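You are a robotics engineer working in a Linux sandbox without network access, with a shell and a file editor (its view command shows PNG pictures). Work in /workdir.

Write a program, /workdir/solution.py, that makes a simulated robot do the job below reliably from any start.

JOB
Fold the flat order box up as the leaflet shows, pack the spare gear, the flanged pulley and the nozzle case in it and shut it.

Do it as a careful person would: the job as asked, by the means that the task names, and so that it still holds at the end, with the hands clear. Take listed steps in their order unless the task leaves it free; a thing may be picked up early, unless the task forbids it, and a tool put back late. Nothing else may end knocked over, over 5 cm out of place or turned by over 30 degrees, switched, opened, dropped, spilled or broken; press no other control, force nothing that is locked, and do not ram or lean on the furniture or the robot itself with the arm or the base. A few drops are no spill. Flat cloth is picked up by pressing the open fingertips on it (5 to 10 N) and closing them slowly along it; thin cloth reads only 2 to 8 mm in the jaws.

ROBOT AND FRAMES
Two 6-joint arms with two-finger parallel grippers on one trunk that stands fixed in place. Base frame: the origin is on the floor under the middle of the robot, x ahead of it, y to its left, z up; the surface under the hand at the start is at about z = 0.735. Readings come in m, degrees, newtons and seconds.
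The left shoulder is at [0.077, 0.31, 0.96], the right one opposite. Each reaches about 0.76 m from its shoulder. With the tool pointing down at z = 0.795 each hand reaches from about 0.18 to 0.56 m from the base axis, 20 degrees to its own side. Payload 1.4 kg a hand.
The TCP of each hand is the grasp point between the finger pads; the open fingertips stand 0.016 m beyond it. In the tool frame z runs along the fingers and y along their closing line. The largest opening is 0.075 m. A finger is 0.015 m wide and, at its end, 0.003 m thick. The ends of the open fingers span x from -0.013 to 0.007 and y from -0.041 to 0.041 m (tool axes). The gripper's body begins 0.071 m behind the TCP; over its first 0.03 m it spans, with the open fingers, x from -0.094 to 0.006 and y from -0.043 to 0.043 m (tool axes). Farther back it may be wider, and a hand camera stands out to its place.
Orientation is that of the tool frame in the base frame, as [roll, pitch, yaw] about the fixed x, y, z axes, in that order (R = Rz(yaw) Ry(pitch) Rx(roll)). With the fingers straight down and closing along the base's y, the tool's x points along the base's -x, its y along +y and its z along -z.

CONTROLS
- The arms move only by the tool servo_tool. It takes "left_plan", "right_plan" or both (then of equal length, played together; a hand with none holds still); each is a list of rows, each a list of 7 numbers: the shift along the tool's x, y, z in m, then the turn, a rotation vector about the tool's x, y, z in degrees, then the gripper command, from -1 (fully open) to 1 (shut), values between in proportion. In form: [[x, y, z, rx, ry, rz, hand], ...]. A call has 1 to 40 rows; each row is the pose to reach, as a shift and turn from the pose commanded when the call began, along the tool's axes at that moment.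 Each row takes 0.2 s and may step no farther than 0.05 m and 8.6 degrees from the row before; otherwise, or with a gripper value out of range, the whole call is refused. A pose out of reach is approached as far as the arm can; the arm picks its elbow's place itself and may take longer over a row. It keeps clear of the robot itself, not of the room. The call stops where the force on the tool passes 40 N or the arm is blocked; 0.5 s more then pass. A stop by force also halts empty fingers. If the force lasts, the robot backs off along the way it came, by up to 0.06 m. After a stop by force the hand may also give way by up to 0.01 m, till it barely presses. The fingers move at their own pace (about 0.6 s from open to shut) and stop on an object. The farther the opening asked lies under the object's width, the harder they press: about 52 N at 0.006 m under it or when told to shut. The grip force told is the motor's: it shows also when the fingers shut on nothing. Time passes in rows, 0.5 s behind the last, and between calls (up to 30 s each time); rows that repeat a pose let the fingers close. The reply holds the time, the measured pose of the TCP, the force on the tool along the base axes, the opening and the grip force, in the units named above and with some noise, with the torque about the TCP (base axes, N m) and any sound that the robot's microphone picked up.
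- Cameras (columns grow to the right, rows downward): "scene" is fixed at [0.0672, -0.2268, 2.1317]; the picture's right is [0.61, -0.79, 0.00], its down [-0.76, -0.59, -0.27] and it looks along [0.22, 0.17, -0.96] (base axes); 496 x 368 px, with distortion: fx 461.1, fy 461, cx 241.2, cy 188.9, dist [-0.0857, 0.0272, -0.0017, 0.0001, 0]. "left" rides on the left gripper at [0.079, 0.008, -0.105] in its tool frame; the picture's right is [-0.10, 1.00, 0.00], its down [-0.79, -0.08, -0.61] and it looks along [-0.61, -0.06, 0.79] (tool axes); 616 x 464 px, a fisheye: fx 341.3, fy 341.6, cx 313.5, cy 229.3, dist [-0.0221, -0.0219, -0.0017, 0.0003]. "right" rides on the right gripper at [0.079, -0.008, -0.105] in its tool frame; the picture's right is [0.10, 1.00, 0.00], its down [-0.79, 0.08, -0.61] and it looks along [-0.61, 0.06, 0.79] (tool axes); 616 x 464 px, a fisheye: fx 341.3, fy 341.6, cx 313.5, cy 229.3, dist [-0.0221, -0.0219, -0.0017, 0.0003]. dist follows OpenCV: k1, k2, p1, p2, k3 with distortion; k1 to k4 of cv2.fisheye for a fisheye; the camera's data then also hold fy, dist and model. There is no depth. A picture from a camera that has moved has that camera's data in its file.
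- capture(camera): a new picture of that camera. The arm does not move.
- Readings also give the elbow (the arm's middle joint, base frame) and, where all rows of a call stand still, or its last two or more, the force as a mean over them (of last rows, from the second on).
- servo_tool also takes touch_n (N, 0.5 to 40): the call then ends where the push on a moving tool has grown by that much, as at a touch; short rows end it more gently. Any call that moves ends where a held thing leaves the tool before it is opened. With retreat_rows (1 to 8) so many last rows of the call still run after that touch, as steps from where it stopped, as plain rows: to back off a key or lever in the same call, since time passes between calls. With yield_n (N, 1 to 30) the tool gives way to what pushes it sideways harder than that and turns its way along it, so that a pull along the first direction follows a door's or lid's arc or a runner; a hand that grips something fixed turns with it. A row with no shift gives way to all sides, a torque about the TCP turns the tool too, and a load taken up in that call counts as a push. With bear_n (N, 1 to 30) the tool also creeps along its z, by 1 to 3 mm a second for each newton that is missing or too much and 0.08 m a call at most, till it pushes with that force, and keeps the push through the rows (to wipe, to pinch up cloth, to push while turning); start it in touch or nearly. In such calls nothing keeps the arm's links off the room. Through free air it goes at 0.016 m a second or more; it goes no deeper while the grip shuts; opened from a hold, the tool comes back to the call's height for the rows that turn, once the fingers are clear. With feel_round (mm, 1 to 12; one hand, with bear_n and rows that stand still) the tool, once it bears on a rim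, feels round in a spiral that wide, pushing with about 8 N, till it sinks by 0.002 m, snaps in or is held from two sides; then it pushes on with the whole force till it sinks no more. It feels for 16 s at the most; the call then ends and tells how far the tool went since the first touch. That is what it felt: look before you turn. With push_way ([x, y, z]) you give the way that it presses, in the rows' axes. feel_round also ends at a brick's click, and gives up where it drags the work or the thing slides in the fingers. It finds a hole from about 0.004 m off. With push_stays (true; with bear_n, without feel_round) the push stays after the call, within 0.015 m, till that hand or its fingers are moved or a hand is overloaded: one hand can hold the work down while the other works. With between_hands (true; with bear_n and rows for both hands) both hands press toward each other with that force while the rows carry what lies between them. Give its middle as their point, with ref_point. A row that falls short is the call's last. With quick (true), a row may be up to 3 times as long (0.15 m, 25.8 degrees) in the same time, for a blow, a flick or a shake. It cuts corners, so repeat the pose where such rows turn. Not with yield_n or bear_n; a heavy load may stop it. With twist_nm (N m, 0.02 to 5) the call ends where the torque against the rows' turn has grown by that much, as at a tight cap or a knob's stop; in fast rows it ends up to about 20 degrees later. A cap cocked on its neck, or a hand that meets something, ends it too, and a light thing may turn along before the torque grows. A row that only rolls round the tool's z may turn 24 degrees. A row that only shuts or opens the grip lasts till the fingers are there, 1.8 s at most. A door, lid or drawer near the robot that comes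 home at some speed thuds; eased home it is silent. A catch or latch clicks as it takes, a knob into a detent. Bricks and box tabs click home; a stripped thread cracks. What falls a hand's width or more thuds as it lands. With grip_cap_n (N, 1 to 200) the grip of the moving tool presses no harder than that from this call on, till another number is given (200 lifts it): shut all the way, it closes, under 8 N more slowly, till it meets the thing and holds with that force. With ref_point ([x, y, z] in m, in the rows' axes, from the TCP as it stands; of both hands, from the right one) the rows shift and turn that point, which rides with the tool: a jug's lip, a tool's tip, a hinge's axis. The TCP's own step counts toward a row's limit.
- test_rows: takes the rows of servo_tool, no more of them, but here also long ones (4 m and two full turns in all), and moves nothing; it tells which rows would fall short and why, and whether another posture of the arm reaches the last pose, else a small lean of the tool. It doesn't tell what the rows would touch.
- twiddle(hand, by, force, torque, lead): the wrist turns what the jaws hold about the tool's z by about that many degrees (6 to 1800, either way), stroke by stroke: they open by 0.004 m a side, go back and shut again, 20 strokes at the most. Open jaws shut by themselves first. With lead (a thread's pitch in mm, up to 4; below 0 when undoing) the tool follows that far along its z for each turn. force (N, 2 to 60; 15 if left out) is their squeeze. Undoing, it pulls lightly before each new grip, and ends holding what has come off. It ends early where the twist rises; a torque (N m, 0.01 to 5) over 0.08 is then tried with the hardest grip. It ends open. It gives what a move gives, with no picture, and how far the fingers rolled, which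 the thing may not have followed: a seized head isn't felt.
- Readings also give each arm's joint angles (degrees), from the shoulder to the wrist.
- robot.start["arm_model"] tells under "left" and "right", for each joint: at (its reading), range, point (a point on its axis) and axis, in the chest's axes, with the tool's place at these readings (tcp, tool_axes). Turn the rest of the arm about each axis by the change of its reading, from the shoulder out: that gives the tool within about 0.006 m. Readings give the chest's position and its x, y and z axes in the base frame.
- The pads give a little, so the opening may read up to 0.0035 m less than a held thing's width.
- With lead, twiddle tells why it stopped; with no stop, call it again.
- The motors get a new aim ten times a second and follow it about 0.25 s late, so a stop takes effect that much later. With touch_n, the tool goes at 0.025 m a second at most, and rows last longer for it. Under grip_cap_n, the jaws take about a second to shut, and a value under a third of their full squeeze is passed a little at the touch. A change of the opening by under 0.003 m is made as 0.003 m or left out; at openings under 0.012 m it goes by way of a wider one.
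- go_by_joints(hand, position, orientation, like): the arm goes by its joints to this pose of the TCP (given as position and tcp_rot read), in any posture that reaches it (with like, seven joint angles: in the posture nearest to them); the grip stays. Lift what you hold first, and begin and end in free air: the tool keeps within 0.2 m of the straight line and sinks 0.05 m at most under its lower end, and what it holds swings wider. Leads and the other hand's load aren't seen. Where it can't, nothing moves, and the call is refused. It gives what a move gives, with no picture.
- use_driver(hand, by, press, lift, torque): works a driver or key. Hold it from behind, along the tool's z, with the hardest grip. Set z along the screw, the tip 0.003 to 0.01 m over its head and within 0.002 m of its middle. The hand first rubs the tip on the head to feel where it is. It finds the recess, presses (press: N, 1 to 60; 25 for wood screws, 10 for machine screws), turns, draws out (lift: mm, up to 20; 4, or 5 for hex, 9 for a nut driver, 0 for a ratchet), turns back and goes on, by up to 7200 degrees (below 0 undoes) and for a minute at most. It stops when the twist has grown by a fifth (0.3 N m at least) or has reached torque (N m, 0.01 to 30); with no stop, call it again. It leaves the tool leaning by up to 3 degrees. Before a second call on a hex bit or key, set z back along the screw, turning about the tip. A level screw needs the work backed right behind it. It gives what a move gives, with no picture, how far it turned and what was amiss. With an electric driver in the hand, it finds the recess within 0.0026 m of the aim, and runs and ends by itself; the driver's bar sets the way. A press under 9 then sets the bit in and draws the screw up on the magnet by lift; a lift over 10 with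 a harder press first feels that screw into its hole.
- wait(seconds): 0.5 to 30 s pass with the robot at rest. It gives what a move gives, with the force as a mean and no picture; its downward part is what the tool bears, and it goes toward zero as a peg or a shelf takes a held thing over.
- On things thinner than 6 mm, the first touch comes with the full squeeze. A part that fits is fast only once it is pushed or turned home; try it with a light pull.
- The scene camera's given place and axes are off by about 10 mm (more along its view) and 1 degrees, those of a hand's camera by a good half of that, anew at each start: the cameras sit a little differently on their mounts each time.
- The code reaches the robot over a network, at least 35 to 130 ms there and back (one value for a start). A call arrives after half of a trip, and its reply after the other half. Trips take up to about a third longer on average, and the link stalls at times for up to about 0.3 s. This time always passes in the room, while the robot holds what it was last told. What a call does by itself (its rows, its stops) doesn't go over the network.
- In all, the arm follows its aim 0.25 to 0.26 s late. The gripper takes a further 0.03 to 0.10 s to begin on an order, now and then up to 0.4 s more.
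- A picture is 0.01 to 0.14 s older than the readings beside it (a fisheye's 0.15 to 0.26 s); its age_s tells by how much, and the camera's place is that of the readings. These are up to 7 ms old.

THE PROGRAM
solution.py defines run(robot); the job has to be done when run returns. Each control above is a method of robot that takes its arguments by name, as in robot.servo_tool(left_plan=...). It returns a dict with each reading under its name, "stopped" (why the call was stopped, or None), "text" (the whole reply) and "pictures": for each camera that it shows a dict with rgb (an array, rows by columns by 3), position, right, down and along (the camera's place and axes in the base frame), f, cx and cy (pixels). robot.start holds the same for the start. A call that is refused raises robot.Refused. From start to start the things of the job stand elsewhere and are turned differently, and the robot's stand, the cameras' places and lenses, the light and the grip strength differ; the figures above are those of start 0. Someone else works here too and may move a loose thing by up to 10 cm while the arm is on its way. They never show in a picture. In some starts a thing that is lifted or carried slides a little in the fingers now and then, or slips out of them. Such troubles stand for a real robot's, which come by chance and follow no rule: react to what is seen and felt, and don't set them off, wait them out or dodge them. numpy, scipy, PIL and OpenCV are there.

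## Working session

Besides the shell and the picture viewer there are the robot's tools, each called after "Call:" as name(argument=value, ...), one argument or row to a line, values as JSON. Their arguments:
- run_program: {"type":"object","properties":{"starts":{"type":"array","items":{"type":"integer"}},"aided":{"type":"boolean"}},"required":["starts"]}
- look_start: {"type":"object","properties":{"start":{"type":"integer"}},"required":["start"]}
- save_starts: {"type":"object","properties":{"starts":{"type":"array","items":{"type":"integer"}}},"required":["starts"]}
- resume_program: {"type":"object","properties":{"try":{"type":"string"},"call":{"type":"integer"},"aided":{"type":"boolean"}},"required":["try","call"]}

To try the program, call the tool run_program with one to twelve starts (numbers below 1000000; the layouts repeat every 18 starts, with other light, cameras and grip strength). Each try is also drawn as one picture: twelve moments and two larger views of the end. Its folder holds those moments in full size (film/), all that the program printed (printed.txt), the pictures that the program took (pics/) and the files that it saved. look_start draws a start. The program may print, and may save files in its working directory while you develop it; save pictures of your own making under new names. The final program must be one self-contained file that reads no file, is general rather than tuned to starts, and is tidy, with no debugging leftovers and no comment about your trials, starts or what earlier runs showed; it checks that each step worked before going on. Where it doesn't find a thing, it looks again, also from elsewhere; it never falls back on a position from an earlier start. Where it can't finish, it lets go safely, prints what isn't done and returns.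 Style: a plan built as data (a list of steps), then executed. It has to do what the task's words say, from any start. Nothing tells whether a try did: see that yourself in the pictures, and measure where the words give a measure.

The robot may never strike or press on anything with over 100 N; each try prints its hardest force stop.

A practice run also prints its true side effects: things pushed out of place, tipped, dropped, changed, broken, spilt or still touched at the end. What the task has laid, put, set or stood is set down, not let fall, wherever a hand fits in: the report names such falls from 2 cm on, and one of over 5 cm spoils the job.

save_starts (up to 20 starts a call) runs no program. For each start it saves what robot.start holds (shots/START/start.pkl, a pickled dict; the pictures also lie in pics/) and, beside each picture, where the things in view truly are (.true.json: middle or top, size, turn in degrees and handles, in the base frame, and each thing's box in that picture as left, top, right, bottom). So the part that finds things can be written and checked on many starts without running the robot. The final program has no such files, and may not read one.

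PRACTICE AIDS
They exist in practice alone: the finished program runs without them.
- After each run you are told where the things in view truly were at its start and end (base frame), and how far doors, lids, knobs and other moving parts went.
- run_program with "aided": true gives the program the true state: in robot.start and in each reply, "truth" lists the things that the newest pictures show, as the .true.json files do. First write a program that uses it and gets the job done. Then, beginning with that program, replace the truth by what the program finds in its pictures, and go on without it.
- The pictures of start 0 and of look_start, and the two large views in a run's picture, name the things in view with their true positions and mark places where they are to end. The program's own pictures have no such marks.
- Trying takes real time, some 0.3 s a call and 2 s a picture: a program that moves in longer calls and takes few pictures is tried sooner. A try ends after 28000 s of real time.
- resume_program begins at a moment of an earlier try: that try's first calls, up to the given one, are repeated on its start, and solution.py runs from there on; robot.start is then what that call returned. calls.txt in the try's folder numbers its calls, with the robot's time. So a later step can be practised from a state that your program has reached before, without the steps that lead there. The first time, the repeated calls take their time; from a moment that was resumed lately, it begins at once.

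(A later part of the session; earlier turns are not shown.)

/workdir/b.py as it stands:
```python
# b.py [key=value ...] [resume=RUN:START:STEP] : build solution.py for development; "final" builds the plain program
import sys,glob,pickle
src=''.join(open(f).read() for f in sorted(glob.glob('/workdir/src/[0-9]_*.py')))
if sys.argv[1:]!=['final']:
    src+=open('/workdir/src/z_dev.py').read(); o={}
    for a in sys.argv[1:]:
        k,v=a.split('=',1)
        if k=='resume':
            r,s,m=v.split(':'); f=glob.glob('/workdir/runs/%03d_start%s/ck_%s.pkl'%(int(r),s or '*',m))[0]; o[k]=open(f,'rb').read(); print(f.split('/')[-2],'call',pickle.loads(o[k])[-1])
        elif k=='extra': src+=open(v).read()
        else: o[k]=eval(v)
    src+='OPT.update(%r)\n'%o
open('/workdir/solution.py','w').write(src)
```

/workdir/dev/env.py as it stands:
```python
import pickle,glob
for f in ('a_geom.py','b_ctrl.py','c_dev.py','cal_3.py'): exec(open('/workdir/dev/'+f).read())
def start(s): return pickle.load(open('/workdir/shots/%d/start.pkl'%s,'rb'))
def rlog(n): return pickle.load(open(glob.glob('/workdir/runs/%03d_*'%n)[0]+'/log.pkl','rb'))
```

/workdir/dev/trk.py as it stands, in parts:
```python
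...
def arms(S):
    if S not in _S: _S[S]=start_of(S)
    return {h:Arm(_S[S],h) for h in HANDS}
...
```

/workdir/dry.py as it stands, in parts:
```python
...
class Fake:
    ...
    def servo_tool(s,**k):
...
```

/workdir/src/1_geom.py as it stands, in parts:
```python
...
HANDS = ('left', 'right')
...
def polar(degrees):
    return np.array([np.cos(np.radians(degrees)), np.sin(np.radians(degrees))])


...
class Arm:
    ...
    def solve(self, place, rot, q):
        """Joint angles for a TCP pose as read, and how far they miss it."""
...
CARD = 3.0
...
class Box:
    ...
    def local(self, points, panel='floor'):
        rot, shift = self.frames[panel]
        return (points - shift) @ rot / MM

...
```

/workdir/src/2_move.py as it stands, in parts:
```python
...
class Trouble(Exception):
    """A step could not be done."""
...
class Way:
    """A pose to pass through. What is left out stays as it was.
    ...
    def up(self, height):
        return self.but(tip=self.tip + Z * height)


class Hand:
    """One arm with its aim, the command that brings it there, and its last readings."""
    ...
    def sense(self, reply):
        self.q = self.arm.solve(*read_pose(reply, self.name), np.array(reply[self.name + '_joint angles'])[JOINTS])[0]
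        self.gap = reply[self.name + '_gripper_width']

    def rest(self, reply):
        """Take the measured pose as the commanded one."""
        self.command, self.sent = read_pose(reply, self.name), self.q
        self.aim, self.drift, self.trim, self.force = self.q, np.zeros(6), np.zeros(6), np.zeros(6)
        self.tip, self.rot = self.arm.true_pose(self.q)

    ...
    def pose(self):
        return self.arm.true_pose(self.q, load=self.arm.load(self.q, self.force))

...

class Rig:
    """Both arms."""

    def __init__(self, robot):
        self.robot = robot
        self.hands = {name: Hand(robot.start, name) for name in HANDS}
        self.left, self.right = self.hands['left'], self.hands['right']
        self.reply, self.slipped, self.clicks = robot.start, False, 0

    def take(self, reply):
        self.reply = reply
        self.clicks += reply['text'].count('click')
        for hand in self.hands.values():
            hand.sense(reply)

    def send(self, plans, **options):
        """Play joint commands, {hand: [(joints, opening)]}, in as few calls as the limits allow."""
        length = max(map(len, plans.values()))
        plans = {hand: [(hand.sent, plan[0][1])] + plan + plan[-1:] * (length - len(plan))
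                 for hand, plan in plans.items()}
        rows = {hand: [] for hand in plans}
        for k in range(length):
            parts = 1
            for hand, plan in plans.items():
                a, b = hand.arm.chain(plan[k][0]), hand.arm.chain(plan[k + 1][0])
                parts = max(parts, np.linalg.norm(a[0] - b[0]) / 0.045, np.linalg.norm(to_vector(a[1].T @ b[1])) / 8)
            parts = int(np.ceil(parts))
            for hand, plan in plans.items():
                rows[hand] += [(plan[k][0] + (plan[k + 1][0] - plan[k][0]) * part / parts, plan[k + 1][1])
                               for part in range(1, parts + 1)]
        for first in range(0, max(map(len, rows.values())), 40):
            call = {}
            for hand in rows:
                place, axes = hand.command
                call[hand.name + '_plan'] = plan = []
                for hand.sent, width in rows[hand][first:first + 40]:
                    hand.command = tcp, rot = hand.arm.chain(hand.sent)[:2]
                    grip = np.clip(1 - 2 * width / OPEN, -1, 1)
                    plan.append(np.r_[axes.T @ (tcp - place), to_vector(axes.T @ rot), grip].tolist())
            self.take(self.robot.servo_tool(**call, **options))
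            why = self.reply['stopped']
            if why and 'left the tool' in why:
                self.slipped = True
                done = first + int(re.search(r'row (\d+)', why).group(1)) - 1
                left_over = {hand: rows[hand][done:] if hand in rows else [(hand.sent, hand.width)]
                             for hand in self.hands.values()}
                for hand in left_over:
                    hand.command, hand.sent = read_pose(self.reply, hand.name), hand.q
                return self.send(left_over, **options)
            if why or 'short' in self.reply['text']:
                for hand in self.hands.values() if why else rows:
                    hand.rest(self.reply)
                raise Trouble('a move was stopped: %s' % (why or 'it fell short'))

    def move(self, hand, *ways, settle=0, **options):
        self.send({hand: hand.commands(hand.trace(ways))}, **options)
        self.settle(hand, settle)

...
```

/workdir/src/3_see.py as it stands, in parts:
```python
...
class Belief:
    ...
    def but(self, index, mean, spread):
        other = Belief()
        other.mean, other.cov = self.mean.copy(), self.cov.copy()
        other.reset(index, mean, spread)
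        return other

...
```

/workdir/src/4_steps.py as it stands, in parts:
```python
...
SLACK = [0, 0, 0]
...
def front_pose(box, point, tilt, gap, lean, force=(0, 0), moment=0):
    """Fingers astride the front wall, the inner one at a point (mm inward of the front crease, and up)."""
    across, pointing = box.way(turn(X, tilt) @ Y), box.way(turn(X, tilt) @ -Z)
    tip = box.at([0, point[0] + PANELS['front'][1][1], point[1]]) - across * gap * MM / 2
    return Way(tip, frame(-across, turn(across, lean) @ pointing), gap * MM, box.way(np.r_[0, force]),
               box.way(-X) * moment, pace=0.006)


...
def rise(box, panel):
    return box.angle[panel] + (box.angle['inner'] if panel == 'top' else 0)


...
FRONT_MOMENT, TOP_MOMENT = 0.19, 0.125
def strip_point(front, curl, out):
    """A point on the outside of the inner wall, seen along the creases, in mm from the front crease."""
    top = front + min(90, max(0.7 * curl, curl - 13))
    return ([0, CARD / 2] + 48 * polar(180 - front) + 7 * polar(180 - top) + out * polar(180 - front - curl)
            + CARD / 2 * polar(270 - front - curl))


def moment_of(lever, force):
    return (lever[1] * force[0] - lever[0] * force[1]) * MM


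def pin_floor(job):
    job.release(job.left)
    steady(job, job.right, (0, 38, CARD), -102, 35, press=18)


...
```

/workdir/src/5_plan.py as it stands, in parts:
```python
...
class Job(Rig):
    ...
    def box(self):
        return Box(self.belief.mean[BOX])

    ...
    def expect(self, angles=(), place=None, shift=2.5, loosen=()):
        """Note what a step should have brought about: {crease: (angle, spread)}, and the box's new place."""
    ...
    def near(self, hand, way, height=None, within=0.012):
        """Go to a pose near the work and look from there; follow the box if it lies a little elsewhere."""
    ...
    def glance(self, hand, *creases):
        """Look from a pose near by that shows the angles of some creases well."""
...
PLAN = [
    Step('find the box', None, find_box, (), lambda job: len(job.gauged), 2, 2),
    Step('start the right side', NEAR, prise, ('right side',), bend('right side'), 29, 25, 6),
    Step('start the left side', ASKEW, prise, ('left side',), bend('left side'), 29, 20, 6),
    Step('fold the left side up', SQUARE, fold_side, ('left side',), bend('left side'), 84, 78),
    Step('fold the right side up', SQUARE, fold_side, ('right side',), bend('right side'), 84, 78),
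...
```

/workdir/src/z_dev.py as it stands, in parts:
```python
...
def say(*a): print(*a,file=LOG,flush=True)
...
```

```bash
cd /workdir && python3 lg.py 79 7 11:13 | cut -c1-200; echo ------; python3 lg.py 68 7 11:12 | cut -c1-200; python3 b.py verbose=1 stop=13 resume=79:7:12
```

```text
11 lift the front wall (call 246, 580s)
l248 n161 .90 | E -1,3,0
l253 n148 .93 f~40 t~46 | f=39 t=48 rs=84 ls=82 | E -1,2,0 ls+4
12 roll the front wall over the ears (call 253, 597s)
l255 n112 .89 | E 0,3,0
!! stopped in row 2 (left hand): the held thing left the tool; the commanded pose is now the measured one
l274 n116 .90 f~51 t~46(4) i~52(4) rfe~87(4) lfe~81(6) | f=52 i=47 rs=90 rfe=87 ls=88 lfe=86 | E 0,2,0 t-3 i+5 lfe-5
l276 n88 .94 t~44(3) i~53(4) rfe~87(4) lfe~81(6) | E 1,2,0 t-5 i+7 lfe-5
l295 n119 .88 f~46 t~61(4) i~36(4) rfe~86(3) lfe~81(6) | f=47 | E 1,2,0 t+12 i-11 lfe-4
l297 n94 .91 t~58(3) i~40(3) lfe~81(6) | E 1,2,0 t+9 i-7 lfe-4
l316 n118 .89 f~44 t~61(4) i~34(4) rfe~85 lfe~81(6) | E 1,1,0 t+12 i-12 lfe-4
l318 n93 .94 t~59(3) i~38(3) lfe~81(6) | E 1,2,0 t+10 i-8 lfe-4
l337 n116 .87 f~47 t~51(4) i~45(4) rfe~86(3) lfe~81(6) | E 1,2,0 lfe-4
LEFT ['roll the front wall over the ears']

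------
11 roll the front wall over the ears (call 195, 417s)
l 0,-155,113 e 0,0,0 F 0,0,-2 w48
look l
l 1,-155,74 e -1,0,-1 F 0,0,-3 w48
l 1,-156,73 e -1,0,0 F 0,0,-2 w48
l 0,-124,81 e 0,2,1 F 0,1,0 w48 f=51 t=52 lfe=80
l 0,-99,77 e -1,2,3 F 0,0,1 w48 f=62 t=68 i=3 rfe=85 ls=80 lfe=83
l 0,-81,68 e -1,4,3 F 0,1,-1 w48 f=72 t=79 rfe=87 lfe=89
l 0,-66,61 e -1,4,0 F 0,0,-1 w48 f=85 i=6 rfe=98 ls=84 lfe=104
l 1,-55,45 e -1,0,4 F 0,2,-5 w48 f=90 t=95 i=7 rs=90 rfe=90 ls=90 lfe=90
l 2,-53,35 e -2,-2,9 F 0,1,-7 w45 t=98 i=18
l 2,-54,28 e -2,-3,10 F 0,1,-7 w42 i=28
l 2,-58,25 e -2,-2,6 F 0,1,-5 w36 i=38
l 0,-63,23 e 0,-1,2 F 0,2,-4 w27 i=50
!! stopped in row 2 (left hand): the held thing left the tool; the commanded pose is now the measured one
l 1,-66,22 e -1,-2,-5 F -1,2,-5 w20 t=92 i=69
r -1,36,9 e 2,2,-3 F 0,0,-20 w0
l 1,-66,22 e -1,-2,-5 F -1,2,-5 w20
l 2,-68,22 e -2,-3,-10 F -1,2,-3 w16 t=77 i=90
l 1,-68,22 e -1,-3,-11 F -1,0,-3 w15
l 1,-68,22 e -1,-3,-11 F -1,0,-3 w15
l 1,-69,22 e -1,-2,-10 F -1,0,-3 w16
l -1,-73,86 e 1,2,5 F 1,-1,4 w30 i=101
look l
12 press the tabs home (call 216, 446s)
r 4,39,52 e -3,-2,4 F 0,0,5 w0 t=79
r 191,245,219 e -1,4,-4 F 0,0,0 w75
# left 20 180,20,90
l 0,-70,74 e 0,-2,-1 F 0,0,-1 w0
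look l
l 0,-70,62 e 0,-2,-1 F -1,0,-1 w0
l 0,-72,59 e 0,0,2 F 0,0,0 w0
l 1,-74,54 e -1,2,7 F 0,0,2 w0
!! heard: click, click
l 1,-74,54 e -1,2,-1 F 0,0,-26 w0 t=90 i=89
l -1,-74,87 e 1,2,6 F 1,0,2 w0
079_start7 call 253
```

Call:
resume_program(
  try="079_start7",
  call=253,
  aided=true,
)

```text
start 7: the program ran to its end; ended at 717 s after 86 calls; force stops 1, the hardest at 40 N; side effects: order box is still touched; picture: runs/080_start7/film.png
truly, at the start (base frame, m): flat order box middle [0.505, -0.191, 0.736], turned 164.0 degrees; spare gear middle [0.437, 0.154, 0.754], turned -96.0 degrees; flat order box inside top [0.505, -0.193, 0.738], turned 164.0 degrees; flanged pulley middle [0.52, 0.145, 0.754], turned -96.0 degrees; nozzle case middle [0.602, 0.135, 0.754], turned -92.0 degrees; flat order box right side middle [0.394, -0.16, 0.736], turned to 0.0 degrees (shut 90.0, open 0.0); order board middle [0.515, 0.145, 0.74], turned -96.0 degrees; flat order box right back ear middle [0.367, -0.256, 0.736], turned to 0.0 degrees (shut 90.0, open 0.0); flat order box right front ear middle [0.423, -0.061, 0.736], turned to -0.0 degrees (shut 90.0, open 0.0); flat order box right lid wing middle [0.349, -0.354, 0.736], turned to 0.0 degrees (shut 90.0, open 0.0); flat order box back wall middle [0.478, -0.288, 0.736], turned to -0.0 degrees (shut 90.0, open 0.0); flat order box front wall middle [0.533, -0.095, 0.736], turned to -0.0 degrees (shut 90.0, open 0.0); flat order box wall top middle [0.541, -0.068, 0.736], turned to -0.0 degrees (shut 90.0, open 0.0); flat order box inner wall middle [0.548, -0.042, 0.736], turned to 0.0 degrees (shut 90.0, open 0.0); flat order box lid middle [0.451, -0.38, 0.736], turned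 to 0.0 degrees (shut 90.0, open 0.0); flat order box left side middle [0.617, -0.223, 0.736], turned to 0.0 degrees (shut 90.0, open 0.0)
truly, at the end (base frame, m): flat order box middle [0.393, -0.15, 0.736], turned -168.0 degrees; spare gear middle [0.437, 0.154, 0.754], turned -96.0 degrees; flat order box inside top [0.394, -0.152, 0.738], turned -168.0 degrees; flanged pulley middle [0.52, 0.145, 0.754], turned -96.0 degrees; nozzle case middle [0.602, 0.135, 0.754], turned -92.0 degrees; flat order box back wall middle [0.414, -0.249, 0.736], turned to 0.2 degrees (shut 90.0, open 0.0); flat order box right back ear middle [0.346, -0.239, 0.761], turned to 82.2 degrees (shut 90.0, open 0.0); flat order box left back ear middle [0.473, -0.211, 0.761], turned to 83.6 degrees (shut 90.0, open 0.0); flat order box inner wall middle [0.375, -0.063, 0.793], turned to 45.5 degrees (shut 90.0, open 0.0); flat order box wall top middle [0.371, -0.044, 0.775], turned to 49.0 degrees (shut 90.0, open 0.0); flat order box right side middle [0.304, -0.169, 0.761], turned to 89.6 degrees (shut 90.0, open 0.0); flat order box right front ear middle [0.317, -0.09, 0.761], turned to 86.7 degrees (shut 90.0, open 0.0); flat order box left side middle [0.484, -0.131, 0.761], turned to 88.2 degrees (shut 90.0, open 0.0); flat order box front wall middle [0.374, -0.059, 0.754], turned to 47.4 degrees (shut 90.0, open 0.0); flat order box left front ear middle [0.439, -0.063, 0.761], turned to 85.4 degrees (shut 90.0, open 0.0); flat order box lid middle [0.434, -0.342, 0.737], turned to -0.2 degrees (shut 90.0, open 0.0)
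truly, parts that move: flat order box right side turns from 90 (shut) to 0 (open) degrees: 0 at the start, 0 to 153.1 on the way, 89.6 at the end; flat order box right back ear turns from 90 (shut) to 0 (open) degrees: 0 at the start, -43.2 to 159.7 on the way, 82.2 at the end; flat order box right front ear turns from 90 (shut) to 0 (open) degrees: -0 at the start, -42.8 to 156 on the way, 86.7 at the end; flat order box right lid wing turns from 90 (shut) to 0 (open) degrees: 0 at the start, 0 to 0 on the way, 0 at the end; flat order box back wall turns from 90 (shut) to 0 (open) degrees: -0 at the start, -0.4 to 2.1 on the way, 0.2 at the end; flat order box front wall turns from 90 (shut) to 0 (open) degrees: -0 at the start, -7.9 to 90.5 on the way, 47.4 at the end; flat order box wall top turns from 90 (shut) to 0 (open) degrees: -0 at the start, -0.2 to 98.4 on the way, 49 at the end; flat order box inner wall turns from 90 (shut) to 0 (open) degrees: 0 at the start, -1.4 to 79.2 on the way, 45.5 at the end
```

```bash
cd /workdir && head -62 runs/080_start7/log.txt | cut -c1-200; ls runs/080_start7/ runs/080_start7/pics | head -50
```

```text
12 roll the front wall over the ears (call 256, 598s) 
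     l 0,-153,115 e 0,-1,-2 F 0,0,-2 w48 
  l258 n114 .89  |  | E 0,3,0 
     l 1,-155,72 e -1,1,2 F 0,0,-1 w48 
     l 0,-155,72 e 0,1,1 F 0,0,1 w48 
     l 1,-123,80 e -1,2,2 F 0,1,0 w48 f=50 t=56 
     l 0,-99,77 e -1,3,3 F 1,0,2 w48 f=60 t=70 i=3 rfe=84 ls=80 lfe=83 
     l 1,-81,68 e -1,5,3 F 0,1,0 w48 f=71 t=80 rfe=86 lfe=89 
     l 0,-66,60 e -1,5,1 F 1,0,1 w48 f=85 i=6 rs=86 rfe=100 ls=85 lfe=104 
     l 1,-53,43 e -1,-2,7 F 0,1,-2 w48 f=90 t=96 i=9 rs=90 rfe=90 ls=90 lfe=90 
     l 2,-54,37 e -2,-2,8 F 0,1,-6 w45 t=98 i=15 
     l 2,-55,29 e -2,-2,9 F 0,1,-6 w42 i=27 
   !! stopped in row 2 (left hand): the held thing left the tool; the commanded pose is now the measured one
     l 2,-58,26 e -2,-2,6 F 0,2,-6 w36 i=37 
     r 2,34,8 e -1,5,-2 F 0,1,-20 w0 
     l 2,-58,26 e -2,-2,6 F 0,2,-6 w36 
     l 2,-62,23 e -2,-2,1 F 0,2,-4 w30 i=48 
     l 1,-66,22 e -1,-2,-5 F -1,2,-6 w22 t=97 i=60 
     l 1,-67,22 e -1,-4,-11 F -1,3,-5 w18 t=84 i=78 
     l 0,-68,22 e 0,-3,-11 F -1,0,-4 w18 
     l 0,-69,22 e 0,-2,-11 F -1,0,-4 w18 
     l 0,-69,22 e 0,-2,-11 F -1,0,-4 w18 
     l 0,-73,88 e 0,2,3 F 0,0,2 w30 f=52 t=49 i=46 rfe=87 lfe=86 
     l 34,-77,114 e -1,0,3 F 0,0,1 w30 ls=88 
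  l278 n118 .91 f~51 t~72(5) i~19(6) rfe~86(3) lfe~97(6) |  | E 1,2,0 t+23 i-27 lfe+11
     l -1,-109,109 e 1,1,4 F 0,0,1 w48 
  l280 n89 .90 t~70(5) i~21(6) lfe~97(6) |  | E 1,3,0 t+21 i-25 lfe+11
     l 0,-108,73 e 0,0,0 F -1,0,-2 w48 
     l 1,-86,59 e -1,2,1 F 0,0,1 w48 f=63 t=60 i=50 
     l -1,-91,79 e 1,-5,1 F 0,0,0 w48 f=52 t=49 i=46 
     l -3,-70,76 e 3,-10,-5 F 0,0,1 w48 
     l -2,-54,64 e 3,-16,-8 F 0,1,0 w48 t=55 i=47 
     l -1,-48,54 e 1,-7,-11 F 0,2,-7 w48 f=55 t=66 i=54 ls=90 lfe=88 
     l -1,-49,53 e 1,-6,-20 F -2,3,-14 w45 
     l -1,-50,52 e 1,-7,-31 F -3,5,-21 w42 rfe=89 
     l -2,-54,52 e 2,-6,-38 F -3,6,-21 w37 lfe=90 
     l -3,-57,52 e 3,-7,-45 F -4,6,-20 w29 f=56 rfe=92 lfe=92 
     l -3,-60,52 e 3,-8,-49 F -4,6,-19 w20 rfe=97 lfe=97 
     l -4,-61,52 e 4,-10,-50 F -4,6,-17 w14 f=59 t=62 i=58 rfe=100 lfe=100 
     l -4,-64,51 e 4,-7,-49 F -4,4,-17 w0 f=62 rfe=103 lfe=103 
     l -4,-64,51 e 4,-7,-49 F -4,4,-17 w0 
     l -4,-64,51 e 4,-7,-49 F -4,4,-17 w0 
     l 1,-74,75 e -1,3,7 F 0,0,3 w30 f=47 t=49 i=46 rfe=87 ls=88 lfe=85 
     l 33,-76,113 e 0,-1,3 F 0,0,1 w30 
  l298 n119 .89 f~45 t~61(4) i~35(4) rfe~85 lfe~81(6) |  | E 1,2,0 t+12 i-11 lfe-4
     l 0,-113,106 e 0,1,4 F 0,0,0 w48 
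  l300 n94 .91 t~58(3) i~39(3) lfe~81(6) |  | E 1,3,0 t+9 i-7 lfe-4
     l 1,-111,68 e -1,-1,1 F 0,0,-2 w48 
     l 1,-114,68 e -1,1,1 F 0,0,0 w48 
     l 0,-88,58 e 0,1,0 F 0,1,-1 w48 f=63 t=61 i=50 
     l -1,-91,79 e 1,-7,1 F 0,0,0 w48 f=52 t=49 i=46 
     l -3,-67,76 e 3,-14,-7 F 0,1,-1 w48 
     l -3,-54,64 e 5,-20,-9 F 0,1,-2 w48 t=55 i=47 
     l -2,-47,54 e 2,-8,-12 F 0,2,-6 w48 f=54 t=66 i=55 ls=90 lfe=88 
     l -2,-48,53 e 2,-7,-21 F -2,4,-16 w45 
     l -2,-49,52 e 2,-8,-30 F -3,5,-21 w42 rfe=88 
     l -3,-53,52 e 3,-7,-38 F -3,6,-22 w37 
     l -4,-56,52 e 4,-7,-44 F -3,6,-18 w29 rfe=91 lfe=91 
     l -4,-59,51 e 4,-9,-48 F -4,6,-20 w20 f=56 rfe=96 lfe=96 
     l -4,-61,51 e 4,-10,-50 F -4,7,-19 w16 rfe=99 lfe=100 
     l -5,-61,51 e 5,-10,-49 F -3,4,-17 w0 f=61 t=59 i=61 rfe=103 lfe=104 
     l -5,-61,50 e 5,-10,-49 F -3,4,-17 w0 
runs/080_start7/:
calls.txt
ck_12.pkl
film
film.png
log.txt
looks.pkl
pics
printed.txt
solution.py

runs/080_start7/pics:
295_left.json
295_left.png
297_left.json
297_left.png
298_right.json
298_right.png
300_left.json
300_left.png
321_left.json
321_left.png
323_left.json
323_left.png
342_left.json
342_left.png
344_left.json
344_left.png
364_left.json
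364_left.png
366_left.json
366_left.png
385_left.json
385_left.png
```

```bash
cd /workdir && mkdir -p exp && cat > exp/r1.py <<'EOF'

def roll_front(job):
    hand, out = job.left, 38
    pin_floor(job)

    def path():
        front, curl, ways = job.box.angle['front'], rise(job.box, 'top'), []
        for now, bent in (front - 3, curl - 8), (front + 11, curl + 10), (62, 70), (72, 82), (82, 90):
            bent = max(bent, curl + 10) if len(ways) else bent
            point = strip_point(now, bent, out) - [1.25 * (1 + polar(now + bent)[1]), 0]
            levers = point - [0, CARD / 2] - 51 * polar(177 - now), point
            force = np.linalg.solve([[moment_of(lever, axis) for axis in np.eye(2)] for lever in levers],
                                    [0.14 * np.clip((bent - curl) / 45, 0, 1), FRONT_MOMENT * max(0, now - front) / 55])
            ways.append(front_pose(job.box, point, 0, 48, 20, force))
        for slope, push, tilt in (5, 5, 0), (15, 8, 0), (30, 9, 0), (45, 7, -2), (60, 5, -4):
            point = [7, 49.5] + out * polar(-slope) + CARD / 2 * polar(90 - slope)
            ways.append(front_pose(job.box, point, tilt, point[0] + CARD / 2, 20, (2, -push)))
        return ways

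    job.near(hand, path()[0].up(0.04))
    ways, bias = path(), np.zeros(3)
    job.move(hand, ways[0].but(pace=0.015), settle=1)
    for index, way in enumerate(ways[1:]):
        job.move(hand, way.but(tip=way.tip + bias))
        bias = np.clip(bias + 0.5 * (way.tip - hand.pose()[0]), -0.01, 0.01) * (1 if index < 3 else Z)
    high = job.box.local(hand.pose()[0])[2]
    for tilt, gap in (-4, 19), (0, 16), (4, 14), (8, 13), (4, 12), (0, 11):
        job.move(hand, front_pose(job.box, (gap - 1.5, high), tilt, gap, 20, (0, 0)).but(width=0, rows=4), grip_cap_n=25)
        say('tilt', tilt, '%.1f' % np.degrees(np.arcsin(job.box.way(Y) @ hand.pose()[1][:, 2])))
    job.move(hand, Way(width=0.03, force=SLACK, rows=3), hand.way().up(0.08), grip_cap_n=200)
    job.expect({'front': (89, 8), 'top': (82, 5), 'inner': (95, 12), 'right side': (88, 3), 'left side': (88, 3),
                'right front ear': (89, 4), 'left front ear': (89, 4)})
    job.glance(hand, 'front', 'inner')
PLAN[12].action = roll_front; PLAN[12].tries = 2
EOF
python3 b.py verbose=1 stop=13 resume=79:7:12 extra=exp/r1.py
```

```text
079_start7 call 253
```

Call:
resume_program(
  try="079_start7",
  call=253,
  aided=true,
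)

```text
start 7: the program ran to its end; ended at 794 s after 71 calls; force stops 1, the hardest at 42 N; side effects: none; picture: runs/081_start7/film.png
truly, at the start (base frame, m): flat order box middle [0.505, -0.191, 0.736], turned 164.0 degrees; spare gear middle [0.437, 0.154, 0.754], turned -96.0 degrees; flat order box inside top [0.505, -0.193, 0.738], turned 164.0 degrees; flanged pulley middle [0.52, 0.145, 0.754], turned -96.0 degrees; nozzle case middle [0.602, 0.135, 0.754], turned -92.0 degrees; flat order box right side middle [0.394, -0.16, 0.736], turned to 0.0 degrees (shut 90.0, open 0.0); order board middle [0.515, 0.145, 0.74], turned -96.0 degrees; flat order box right back ear middle [0.367, -0.256, 0.736], turned to 0.0 degrees (shut 90.0, open 0.0); flat order box right front ear middle [0.423, -0.061, 0.736], turned to -0.0 degrees (shut 90.0, open 0.0); flat order box right lid wing middle [0.349, -0.354, 0.736], turned to 0.0 degrees (shut 90.0, open 0.0); flat order box back wall middle [0.478, -0.288, 0.736], turned to -0.0 degrees (shut 90.0, open 0.0); flat order box front wall middle [0.533, -0.095, 0.736], turned to -0.0 degrees (shut 90.0, open 0.0); flat order box wall top middle [0.541, -0.068, 0.736], turned to -0.0 degrees (shut 90.0, open 0.0); flat order box inner wall middle [0.548, -0.042, 0.736], turned to 0.0 degrees (shut 90.0, open 0.0); flat order box lid middle [0.451, -0.38, 0.736], turned to 0.0 degrees (shut 90.0, open 0.0); flat order box left side middle [0.617, -0.223, 0.736], turned to 0.0 degrees (shut 90.0, open 0.0)
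truly, at the end (base frame, m): flat order box middle [0.394, -0.154, 0.736], turned -169.0 degrees; spare gear middle [0.437, 0.154, 0.754], turned -96.0 degrees; flat order box inside top [0.395, -0.156, 0.738], turned -169.0 degrees; flanged pulley middle [0.52, 0.145, 0.754], turned -96.0 degrees; nozzle case middle [0.602, 0.135, 0.754], turned -92.0 degrees; flat order box inner wall middle [0.377, -0.062, 0.8], turned to 25.2 degrees (shut 90.0, open 0.0); flat order box right side middle [0.304, -0.171, 0.761], turned to 89.4 degrees (shut 90.0, open 0.0); flat order box right front ear middle [0.319, -0.092, 0.761], turned to 86.7 degrees (shut 90.0, open 0.0); flat order box right back ear middle [0.345, -0.248, 0.761], turned to 69.6 degrees (shut 90.0, open 0.0); flat order box wall top middle [0.374, -0.049, 0.777], turned to 48.7 degrees (shut 90.0, open 0.0); flat order box front wall middle [0.377, -0.063, 0.755], turned to 50.0 degrees (shut 90.0, open 0.0); flat order box left back ear middle [0.473, -0.217, 0.761], turned to 83.4 degrees (shut 90.0, open 0.0); flat order box left front ear middle [0.442, -0.068, 0.762], turned to 85.6 degrees (shut 90.0, open 0.0); flat order box left side middle [0.485, -0.137, 0.761], turned to 88.0 degrees (shut 90.0, open 0.0); flat order box back wall middle [0.413, -0.253, 0.738], turned to 4.4 degrees (shut 90.0, open 0.0); flat order box lid middle [0.431, -0.346, 0.744], turned to -1.3 degrees (shut 90.0, open 0.0)
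truly, parts that move: flat order box right side turns from 90 (shut) to 0 (open) degrees: 0 at the start, 0 to 90 on the way, 89.4 at the end; flat order box right back ear turns from 90 (shut) to 0 (open) degrees: 0 at the start, 0 to 82.3 on the way, 69.6 at the end; flat order box right front ear turns from 90 (shut) to 0 (open) degrees: -0 at the start, -0 to 100.9 on the way, 86.7 at the end; flat order box right lid wing turns from 90 (shut) to 0 (open) degrees: 0 at the start, 0 to 0.2 on the way, 0.2 at the end; flat order box back wall turns from 90 (shut) to 0 (open) degrees: -0 at the start, -0 to 21 on the way, 4.4 at the end; flat order box front wall turns from 90 (shut) to 0 (open) degrees: -0 at the start, -0 to 90.5 on the way, 50 at the end; flat order box wall top turns from 90 (shut) to 0 (open) degrees: -0 at the start, -0 to 98.4 on the way, 48.7 at the end; flat order box inner wall turns from 90 (shut) to 0 (open) degrees: 0 at the start, 0 to 50.1 on the way, 25.2 at the end
```

```bash
cd /workdir && tail -n +9 $(ls -d runs/* | tail -1)/log.txt | cut -c1-160 | head -70
```

```text
     l 0,-66,60 e 0,4,0 F 0,1,-3 w48 f=86 i=6 rs=86 rfe=101 ls=85 lfe=106 
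     l 1,-52,46 e -1,-3,3 F 0,2,-4 w48 f=90 t=95 rs=90 rfe=90 ls=90 lfe=90 
     l 1,-53,37 e -1,-2,7 F 0,1,-6 w45 t=98 i=15 
     l 2,-55,28 e -2,-2,9 F 0,1,-6 w42 i=28 
     l 2,-59,26 e -2,-1,6 F 0,1,-2 w35 i=38 
   !! left hand out of reach, approached as far as the arm can: row 2 (row 2: the arm would meet the other arm; short by 0.005 m and 1.0 degrees) | stopped in r
   !! left hand out of reach, approached as far as the arm can: row 2 (row 2: the arm would meet the other arm; short by 0.009 m and 0.0 degrees)
     l 2,-63,24 e 0,0,0 F 0,0,0 w27 i=50 
     r 6,37,4 e 0,0,0 F 0,0,0 w0 
     l 2,-63,24 e 0,0,0 F 0,0,0 w27 
  RECOVER a move was stopped: it fell short 
     l 1,-55,24 e 1,-7,0 F 0,0,-2 w47 f=86 t=85 i=41 
   !! left hand out of reach, approached as far as the arm can: row 1 (row 1: the arm would meet the other arm; short by 0.026 m and 1.0 degrees)
     l 1,-55,24 e 0,0,0 F 0,0,0 w47 
     l 4,-53,83 e -3,-2,46 F 1,-3,14 w49 @389,-144,193 f=72 t=69 i=48 b=21 t21
     r 2,31,14 e 4,6,-11 F -1,-1,-7 w20 t21
     r 29,65,9 e -18,-6,27 F 0,2,22 w20 @382,-147,192 f=70 b=18 l=4 t22
     r 39,64,87 e -29,-4,43 F -4,1,30 w20 @380,-144,192 b=15 l=7 rbe=79 t23
     l -31,-430,180 e 1,0,5 F 0,0,0 w74 @385,-153,191 f=51 i=25 b=5 l=-1 rfe=87 ls=88 lfe=86 
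     r 50,5,145 e -18,2,42 F -2,-1,-1 w75 t=49 
  r279 n215 .72 t~80(6) i~5(7) |  | E -2,4,1 f-10 t+32 i-21 b-5 rfe-5 lfe-8
  r279 n216 .71 t~81(6) i~4(7) |  | E -2,4,1 f-11 t+32 i-21 b-5 rfe-4 lfe-8
     r 113,20,131 e -20,0,34 F -6,-1,-17 w75 
  r281 n226 .74 t~70(5) i~13(5) |  | E 0,5,1 f-9 t+22 i-12 b-5 rfe-3 ls-4 lfe-6
  r281 n227 .75 t~70(5) i~13(5) |  | E 1,5,1 f-10 t+21 i-12 b-5 rfe-3 ls-4 lfe-6
     r 34,40,141 e -21,1,46 F -1,-1,-4 w75 
  r283 n203 .77 t~94(5) i~-12(5) rfe~85 |  | E -2,1,0 f-10 t+45 i-37 b-5 lfe-7
  r283 n200 .76 t~72(7) i~15(8) rfe~85 |  | E -2,1,0 f-10 t+23 i-10 b-5 lfe-7
     r 95,49,132 e -21,0,33 F -7,0,-20 w75 
  r285 n226 .77 t~68(5) i~15(5) rs~89 |  | E -1,4,1 f-10 t+19 i-10 b-5 rfe-3 ls-3
  r285 n227 .77 t~65(5) i~18(5) rs~89 |  | E 0,4,1 f-10 t+17 i-7 b-5 rfe-3 ls-3
     r -7,-121,110 e -22,-2,77 F -3,-2,10 w75 
  r287 n123 .85 f~44 t~52(6) i~2(7) lfe~81 |  | E -1,1,1 f-7 t+4 i-23 b-5 rs-5 rfe-4 lfe-5
  r287 n121 .87 f~44 t~52(6) i~3(7) ls~88 lfe~83 |  | E 2,3,1 f-7 i-22 b-5 rs-5 rfe-4 lfe-3
   # right 15 85,0,0,1
     r 135,14,33 e -38,-14,34 F -3,-3,19 w30 
  r289 n112 .72 t~51(6) i~3(7) rs~89 |  | E 0,2,1 f-6 i-22 b-4
     r 137,16,24 e -40,-16,33 F -3,-3,17 w30 
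     r 119,11,30 e -22,-11,28 F -2,-3,26 w30 
     r 129,17,-2 e -35,-17,30 F -3,-3,25 w0 
  RECOVER the right side is not in the fingers 
     l -32,-434,179 e -1,1,6 F 0,0,2 w74 
     l -32,-434,179 e -1,1,6 F 0,0,2 w74 
     r 130,18,-3 e -36,-18,31 F -3,-3,26 w20 
     r 131,13,36 e -34,-13,31 F -3,-3,22 w20 
     r 124,5,97 e -27,-5,35 F -2,-2,19 w20 
     l -32,-434,179 e -1,1,6 F 0,0,2 w74 
     r 52,7,140 e -20,0,47 F -1,-2,0 w75 
  r300 n223 .91 t~27(7) i~-9(7) lfe~85 |  | E -2,9,0 f-5 t-22 i-34 b-4
  r300 n223 .91 t~26(7) i~-2(7) lfe~86 |  | E -2,9,0 f-5 t-23 i-27 b-3
   # right 15 90,0,0,1
     r 128,14,32 e -37,-14,36 F -4,-3,18 w30 
  r302 n108 .86 t~26(7) i~-2(7) |  | E -3,6,0 f-5 t-23 i-27
     r 131,16,23 e -39,-16,35 F -4,-4,17 w30 
     r 110,8,31 e -19,-8,27 F -4,-1,28 w30 @392,-151,190 
     r 126,16,-2 e -34,-16,30 F -4,-2,25 w0 
  RECOVER the right side is not in the fingers 
     l -30,-430,179 e -1,1,6 F 0,0,2 w74 
     l -30,-430,179 e -1,1,6 F 0,0,2 w74 
     r 127,16,-3 e -36,-16,31 F -5,-2,27 w20 
     r 123,13,35 e -32,-13,32 F -4,-2,23 w20 
     r 118,5,94 e -27,-5,35 F -4,-2,20 w20 
     l -30,-430,179 e -1,1,6 F 0,0,4 w74 
     r 52,7,139 e -20,1,48 F -1,-1,-1 w75 
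  r313 n221 .94 f~59 t~64(7) i~-8(6) rs~91 rfe~87 lfe~85 |  | E -1,4,1 f+9 t+15 i-33
  r313 n221 .94 f~58 t~72(8) i~-16(7) rs~91 rfe~87 lfe~86 |  | E -1,4,1 f+8 t+23 i-41
     r 41,59,4 e -41,-21,17 F -5,-5,4 w0 rbe=74 
  r315 n106 .93 t~73(8) i~-16(7) |  | E -1,4,1 f+7 i-42 rbe+4
   !! stopped in row 9 (right hand): the force on the tool passed its limit at 42 N (the readings are from after the stop); the commanded pose is now the measur
     r 51,54,7 e 0,0,0 F 0,0,0 w0 rbe=72 
```

```bash
cd /workdir && cat > solution.py <<'EOF'
import numpy as np
def show(tag,r):
    odd=[l for l in r['text'].split('\n') if not l.startswith(('left_','right_','chest','time','left joints','right joints','stops so far'))]
    print(tag,r['time'],r['left_position'],r['left_tcp_rot'],r['right_position'],odd)
def run(robot):
    r=robot.start; show('start',r)
    r=robot.servo_tool(left_plan=[[0,-0.04*k,0,0,0,0,-1] for k in range(1,16)]); show('toward',r)
    r=robot.servo_tool(left_plan=[[0,0,0,0,0,0,-1]]*2); show('zero',r)
    r=robot.servo_tool(left_plan=[[0,0.02*k,0,0,0,0,-1] for k in range(1,3)]); show('back40',r)
    r=robot.servo_tool(left_plan=[[0,-0.04*k,0,0,0,0,-1] for k in (1,2,1,0)]); show('inout',r)
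    try:
        r=robot.go_by_joints(hand='left',position=r['left_position'],orientation=r['left_tcp_rot'],like=r['left_joint angles']); show('gbj',r)
    except robot.Refused as e: print('refused',e)
    r=robot.servo_tool(left_plan=[[0,0,0,0,0,0,-1]]*2); show('zero',r)
    r=robot.servo_tool(left_plan=[[0,0.02*k,0,0,0,0,-1] for k in range(1,3)]); show('back40',r)
    r=robot.servo_tool(left_plan=[[0,0.002*k,0,0,0,0,-1] for k in (-1,-2,-3,-2,-1,0,1,2,3,0)],touch_n=0.5); show('touch',r)
EOF
```

```text
(no output)
```

Call:
run_program(
  starts=[0],
  aided=true,
)

```text
start 0: the program ran to its end; ended at 10 s after 8 calls; force stops 0; side effects: none; picture: runs/082_start0/film.png
truly, at the start (base frame, m): flat order box middle [0.456, -0.183, 0.736], turned 148.0 degrees; spare gear middle [0.43, 0.135, 0.754], turned -77.0 degrees; flat order box inside top [0.455, -0.185, 0.738], turned 148.0 degrees; flanged pulley middle [0.511, 0.154, 0.754], turned -77.0 degrees; nozzle case middle [0.591, 0.173, 0.754], turned -73.0 degrees; flat order box right back ear middle [0.304, -0.206, 0.736], turned to 0.0 degrees (shut 90.0, open 0.0); flat order box right side middle [0.358, -0.121, 0.736], turned to 0.0 degrees (shut 90.0, open 0.0); flat order box back wall middle [0.402, -0.269, 0.736], turned to -0.0 degrees (shut 90.0, open 0.0); flat order box right lid wing middle [0.26, -0.295, 0.736], turned to 0.0 degrees (shut 90.0, open 0.0); flat order box right front ear middle [0.413, -0.035, 0.736], turned to -0.0 degrees (shut 90.0, open 0.0); flat order box lid middle [0.35, -0.349, 0.736], turned to -0.0 degrees (shut 90.0, open 0.0); flat order box front wall middle [0.51, -0.098, 0.736], turned to -0.0 degrees (shut 90.0, open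 0.0); flat order box wall top middle [0.524, -0.075, 0.736], turned to -0.0 degrees (shut 90.0, open 0.0); flat order box left back ear middle [0.499, -0.33, 0.736], turned to 0.0 degrees (shut 90.0, open 0.0); flat order box left side middle [0.553, -0.246, 0.736], turned to 0.0 degrees (shut 90.0, open 0.0); flat order box inner wall middle [0.539, -0.053, 0.736], turned to 0.0 degrees (shut 90.0, open 0.0)
truly, at the end (base frame, m): flat order box middle [0.456, -0.183, 0.736], turned 148.0 degrees; spare gear middle [0.43, 0.135, 0.754], turned -77.0 degrees; flat order box inside top [0.455, -0.185, 0.738], turned 148.0 degrees; flanged pulley middle [0.511, 0.154, 0.754], turned -77.0 degrees; nozzle case middle [0.591, 0.173, 0.754], turned -73.0 degrees; flat order box right back ear middle [0.304, -0.206, 0.736], turned to 0.0 degrees (shut 90.0, open 0.0); flat order box right side middle [0.358, -0.121, 0.736], turned to 0.0 degrees (shut 90.0, open 0.0); flat order box back wall middle [0.402, -0.269, 0.736], turned to -0.0 degrees (shut 90.0, open 0.0); flat order box right lid wing middle [0.26, -0.295, 0.736], turned to 0.0 degrees (shut 90.0, open 0.0); flat order box right front ear middle [0.413, -0.035, 0.736], turned to -0.0 degrees (shut 90.0, open 0.0); flat order box lid middle [0.35, -0.349, 0.736], turned to -0.0 degrees (shut 90.0, open 0.0); flat order box front wall middle [0.51, -0.098, 0.736], turned to -0.0 degrees (shut 90.0, open 0.0); flat order box wall top middle [0.524, -0.075, 0.736], turned to -0.0 degrees (shut 90.0, open 0.0); flat order box left back ear middle [0.499, -0.33, 0.736], turned to 0.0 degrees (shut 90.0, open 0.0); flat order box left side middle [0.553, -0.246, 0.736], turned to 0.0 degrees (shut 90.0, open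 0.0); flat order box inner wall middle [0.539, -0.053, 0.736], turned to 0.0 degrees (shut 90.0, open 0.0)
truly, parts that move: flat order box right back ear turns from 90 (shut) to 0 (open) degrees: 0 at the start, 0 to 0 on the way, 0 at the end; flat order box right side turns from 90 (shut) to 0 (open) degrees: 0 at the start, 0 to 0 on the way, 0 at the end; flat order box back wall turns from 90 (shut) to 0 (open) degrees: -0 at the start, -0 to -0 on the way, -0 at the end; flat order box right lid wing turns from 90 (shut) to 0 (open) degrees: 0 at the start, 0 to 0 on the way, 0 at the end; flat order box right front ear turns from 90 (shut) to 0 (open) degrees: -0 at the start, -0 to -0 on the way, -0 at the end; flat order box lid turns from 90 (shut) to 0 (open) degrees: -0 at the start, -0 to -0 on the way, -0 at the end; flat order box front wall turns from 90 (shut) to 0 (open) degrees: -0 at the start, -0 to -0 on the way, -0 at the end; flat order box wall top turns from 90 (shut) to 0 (open) degrees: -0 at the start, -0 to -0 on the way, -0 at the end
start 0.0 [0.2659, 0.4543, 1.0113] [179.4, -0.2, -180.0] [0.3486, -0.1834, 0.9481] []
toward 3.0 [0.2683, -0.0002, 1.0049] [-178.8, 0.3, 179.9] [0.3487, -0.1836, 0.9481] ['left hand out of reach, approached as far as the arm can: row 12 (row 12: joint 4 at its end (1 is at the shoulder); short by 0.03 m and 0.0 degrees)']
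zero 3.9 [0.2683, -0.0002, 1.0049] [-178.8, 0.3, 179.9] [0.3487, -0.1835, 0.9481] []
back40 4.9 [0.2652, 0.0431, 1.0014] [179.9, -0.6, -179.8] [0.3487, -0.1835, 0.948] []
inout 5.9 [0.2678, -0.009, 1.0032] [-178.6, 0.6, 179.9] [0.3487, -0.1836, 0.9481] ['left hand out of reach, approached as far as the arm can: row 2 (row 2: joint 4 at its end (1 is at the shoulder); short by 0.029 m and 0.0 degrees)']
gbj 6.6 [0.2685, -0.01, 1.0033] [-178.4, 0.8, 179.9] [0.3487, -0.1835, 0.948] []
zero 7.6 [0.2685, -0.0099, 1.0032] [-178.4, 0.8, 179.9] [0.3487, -0.1835, 0.948] []
back40 8.6 [0.2675, 0.029, 1.0023] [-179.0, 0.4, -180.0] [0.3487, -0.1835, 0.948] []
touch 9.6 [0.2668, 0.0291, 1.0021] [-179.2, 0.3, 179.9] [0.3487, -0.1835, 0.948] ["stopped in row 2 (left hand): the force on the tool changed by as much as was asked; the commanded pose now lies on the row's line, as far along as the tool got"]
```

```bash
cd /workdir && cat dry.py | cut -c1-260; grep -h "out of reach" runs/*/log.txt runs/*/printed.txt | cut -c1-230 | sort | uniq -c | sort -rn | head -12; grep -h "stopped in" runs/*/log.txt runs/*/printed.txt | sed 's/row [0-9]*/row N/; s/[0-9]* N/X N/' | cut -c1-230 | sort | uniq -c | sort -rn | head
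```

```text
import sys,pickle,json,os,numpy as np
os.makedirs('/tmp/dry',exist_ok=True); os.chdir('/tmp/dry')
N={'__name__':'__main__'}; exec(open('/workdir/solution.py').read(),N)
from scipy.spatial.transform import Rotation
S=int(sys.argv[1]) if len(sys.argv)>1 else 3
T={}; exec(open('/workdir/dev/tools.py').read(),T)
class Fake:
    class Refused(Exception): pass
    def __init__(s):
        s.start=pickle.load(open('/workdir/shots/%d/start.pkl'%S,'rb')); s.start['truth']=sum((json.load(open('/workdir/shots/%d/pics/000_%s.true.json'%(S,c)))['things'] for c in('scene','left','right')),[])
        s.r=dict(s.start); s.r['text']='time'; s.r.pop('truth'); s.arm={h:N['Arm'](s.start,h) for h in N['HANDS']}; s.n=0
    def servo_tool(s,**k):
        s.r=dict(s.r); s.n+=1; near=99; bad=None; s.r['text']='time'
        for h in N['HANDS']:
            pl=k.get(h+'_plan')
            if not pl: continue
            p,R=N['read_pose'](s.r,h); q=np.array(s.r[h+'_joint angles'])[N['JOINTS']]
            for row in pl:
                o='left' if h=='right' else 'right'; ap=T['apart'](*sum(([q,0.04] if x==h else [np.array(s.r[o+'_joint angles'])[N['JOINTS']],s.r[o+'_gripper_width']] for x in('left','right')),[])); near=min(near,ap)
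                row=np.array(row); p2=p+R@row[:3]; R2=R@N['from_vector'](row[3:6]); q,m=s.arm[h].solve(p2,R2,q)
                if m>1e-3 or (q<s.arm[h].low).any() or (q>s.arm[h].high).any(): bad=(h,(p2*1e3).round(),q.round())
            s.r[h+'_position']=p2; s.r[h+'_tcp_rot']=Rotation.from_matrix(R2).as_euler('xyz',degrees=True); s.r[h+'_joint angles']=np.insert(q,2,0); s.r[h+'_gripper_width']=max((0.043 if N['JOB'] and 20<=N['JOB'][0].index<=22 else 0.009) if h=='left' else 0.00
        if near<24: N['say']('   ** call',s.n,'apart %d'%near)
        if bad: N['say']('   ** out of reach',*bad)
        return s.r
    def capture(s,camera): return dict(s.r,pictures=s.start['pictures'])
    def wait(s,seconds): return s.r
N['OPT'].update(dry=True,resume=None,verbose=False)
exec('''
def _best(view,belief,earlier):
    b=belief.but(BOX,belief.mean[BOX],0.7); n=BOX.start; b.reset(slice(0,n),b.mean[:n],np.r_[ERROR_SPREAD,ERROR_SPREAD]*0.1); return Fit(b,50,1,100)
def search_box(view,belief,swing): return Fit(belief.but(PLACE,truth_state(JOB[0].T)[:3] if swing>90 else belief.mean[PLACE],1))
def see_fingertips(view,belief,gap): return belief
def _part(view,part):
    s=JOB[0]; name=[k for k in PARTS if PARTS[k] is part][0]; t=s.T[name]
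    if s.parts.get(name) and np.linalg.norm(s.left.tip[:2]-s.box.origin[:2])<0.1: return Sighting(s.box.origin,0)
    return Sighting(np.r_[t['centre'][:2],0.746],t['yaw'])
''',N)
def watch(f):
    def g(job,hand,way,height,settle=0):
        rows=hand.route(way,height); worst={}; b=job.box
        for q,w,_ in rows:
            t,R=hand.arm.true_pose(q)
            for k,d in T['clear'](b,t,R,max(float(w),0.001),8).items():
                if k[1]!='table': worst[k]=min(worst.get(k,99),d)
        if worst: N['say']('   ** travel',hand.name[0],{'%s/%s'%k:round(d) for k,d in worst.items()})
        job.send({hand:hand.commands(rows)}); job.settle(hand,settle)
    return g
N['Rig'].travel=watch(N['Rig'].travel)
if len(sys.argv)>2: exec(sys.argv[2],N)
old=N['seat_tabs']
def seat(job): job.clicks=2; old(job)
for st in N['PLAN']:
    if st.action is old: st.action=seat
r=Fake(); N['run'](r); print('dry run: calls',r.n)
out=''
for l in open('log.txt'): out+=('\n'+l.split('(')[0][:30] if l[0]!=' ' and l[0].isdigit() else ' '+l.strip())
print(out)
      6    !! None ['right hand out of reach, approached as far as the arm can: row 1 (row 1: the arm would meet the other arm; short by 0.004 m and 0.0 degrees)']
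      3 ['stopped', 'text', 'time', 'left_position', 'left_tcp_rot', 'left_ft_force', 'left_wrist_torque', 'left_gripper_width', 'left_grasp_force', 'left_joint angles', 'left_elbow', 'right_position', 'right_tcp_rot', 'right_ft_force', '
      2 right hand out of reach, approached as far as the arm can: row 1 (row 1: the arm would meet the other arm; short by 0.004 m and 0.0 degrees)
      2    !! None ['right hand out of reach, approached as far as the arm can: row 2 (row 2: the arm would meet the other arm; short by 0.003 m and 0.0 degrees)']
      1 toward 3.0 [0.2683, -0.0002, 1.0049] [-178.8, 0.3, 179.9] [0.3487, -0.1836, 0.9481] ['left hand out of reach, approached as far as the arm can: row 12 (row 12: joint 4 at its end (1 is at the shoulder); short by 0.03 m and 0.0 deg
      1 right hand out of reach, approached as far as the arm can: row 7 (row 7: joint 4 at its end (1 is at the shoulder); short by 0.026 m and 1.0 degrees)
      1 right hand out of reach, approached as far as the arm can: row 6 (row 6: joint 4 at its end (1 is at the shoulder); short by 0.027 m and 4.0 degrees)
      1 right hand out of reach, approached as far as the arm can: row 1 (row 1: joint 4 at its end (1 is at the shoulder); short by 0.02 m and 0.0 degrees)
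      1 inout 5.9 [0.2678, -0.009, 1.0032] [-178.6, 0.6, 179.9] [0.3487, -0.1836, 0.9481] ['left hand out of reach, approached as far as the arm can: row 2 (row 2: joint 4 at its end (1 is at the shoulder); short by 0.029 m and 0.0 degree
      1 goal [0.66, -0.08, 0.98] [180.  50. 180.] [0.6605, -0.0844, 0.9769] [-179.4, 49.7, -179.4] ['right hand out of reach, approached as far as the arm can: row 6 (row 6: the arm is stretched; short by 0.004 m and 0.0 degrees)']
      1    !! left hand out of reach, approached as far as the arm can: row 2 (row 2: the arm would meet the other arm; short by 0.009 m and 0.0 degrees)
      1    !! left hand out of reach, approached as far as the arm can: row 2 (row 2: the arm would meet the other arm; short by 0.005 m and 1.0 degrees) | stopped in row 2 (left hand): the held thing left the tool
      3 TROUBLE a move was stopped: stopped in rowX N (right hand): the arm was blocked; the commanded pose is now the measured one
      3    !! stopped in rowX N (left hand): the held thing left the tool; the commanded pose is now the measured one
      3    !! ['stopped in rowX N (right hand): the arm was blocked; the commanded pose is now the measured one']
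      2 TROUBLE a move was stopped: stopped in rowX N (left hand): the force on the tool passed its limit at 40 N (the readings are from after the stop); the commanded pose is now the measured one
      2 TROUBLE a move was stopped: stopped in rowX N (left hand): the arm was blocked (hand on something outside); the commanded pose is now the measured one
      2    !! ['stopped in rowX N (left hand): the force on the tool passed its limit at 40 N (the readings are from after the stop); the commanded pose is now the measured one']
      1 touch 9.6 [0.2668, 0.0291, 1.0021] [-179.2, 0.3, 179.9] [0.3487, -0.1835, 0.948] ["stopped in rowX N (left hand): the force on the tool changed by as much as was asked; the commanded pose now lies on the row's line, as far along a
      1 TROUBLE a move was stopped: stopped in rowX N (right hand): the force on the tool passed its limit at 47 N (the readings are from after the stop); the commanded pose is now the measured one
      1 TROUBLE a move was stopped: stopped in rowX N (right hand): the force on the tool passed its limit at 40 N (the readings are from after the stop); the commanded pose is now the measured one
      1 TROUBLE a move was stopped: stopped in rowX N (right hand): the arm was blocked (hand on something outside); the commanded pose is now the measured one
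```

```bash
cd /workdir && python3 - <<'EOF'
import re
s=open('src/2_move.py').read()
a=s.index("class Rig:"); b=s.index("    def move(self, hand")
new='''class Rig:
    """Both arms."""

    def __init__(self, robot):
        self.robot = robot
        self.hands = {name: Hand(robot.start, name) for name in HANDS}
        self.left, self.right = self.hands['left'], self.hands['right']
        self.reply, self.clicks = robot.start, 0

    def call(self, control, **arguments):
        try:
            self.reply = getattr(self.robot, control)(**arguments)
        except self.robot.Refused as refusal:
            raise Trouble('a move was refused: %s' % refusal) from None
        self.clicks += self.reply['text'].count('click')
        for hand in self.hands.values():
            hand.sense(self.reply)

    def send(self, plans, **options):
        """Play joint commands, {hand: [(joints, opening)]}, in as few calls as the limits allow."""
        rows = short_rows(plans)
        while any(rows.values()):
            self.call('servo_tool', **{hand.name + '_plan': hand.plan(rows[hand][1:41]) for hand in rows}, **options)
            why, text = self.reply['stopped'], self.reply['text']
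            row = re.search(r'row (\\d+)', why or text) if why or 'short by' in text else None
            done = int(row.group(1)) if row else min(40, *(len(part) - 1 for part in rows.values()))
            if why and 'left the tool' in why:
                rows = short_rows({hand.obey(hand.q): rows.get(hand, [])[done:] or [(sent, hand.width)]
                                   for hand, sent in [(hand, hand.sent) for hand in self.hands.values()]})
            elif why or row:
                for hand in self.hands.values() if why else rows:
                    hand.rest()
                    hand.obey(hand.q if why else rows[hand][done - (hand.name + ' hand out' in text)][0])
                raise Trouble('a move was stopped: %s' % (why or 'it fell short'))
            else:
                rows = {hand.obey(part[done][0]): part[done:] if len(part) > 41 else [] for hand, part in rows.items()}

    def rebase(self, hand):
        """Make the pose where a hand stands free its commanded pose."""
        position, orientation, like = (self.reply[hand.name + key] for key in ('_position', '_tcp_rot', '_joint angles'))
        hand.rest()
        q = hand.q
        self.call('go_by_joints', hand=hand.name, position=position, orientation=orientation, like=like)
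        hand.obey(q)

'''
print(len(new))
EOF
sed -n 1,40p dev/tools.py | cut -c1-200 | grep -n "def "
```

```text
2345
6:def parts(w):
15:def hulls(w):
19:def panel_pts(name,step=5):
25:def clear(b,tip,rot,w,lim=12):
40:def low(tip,rot,w):
```

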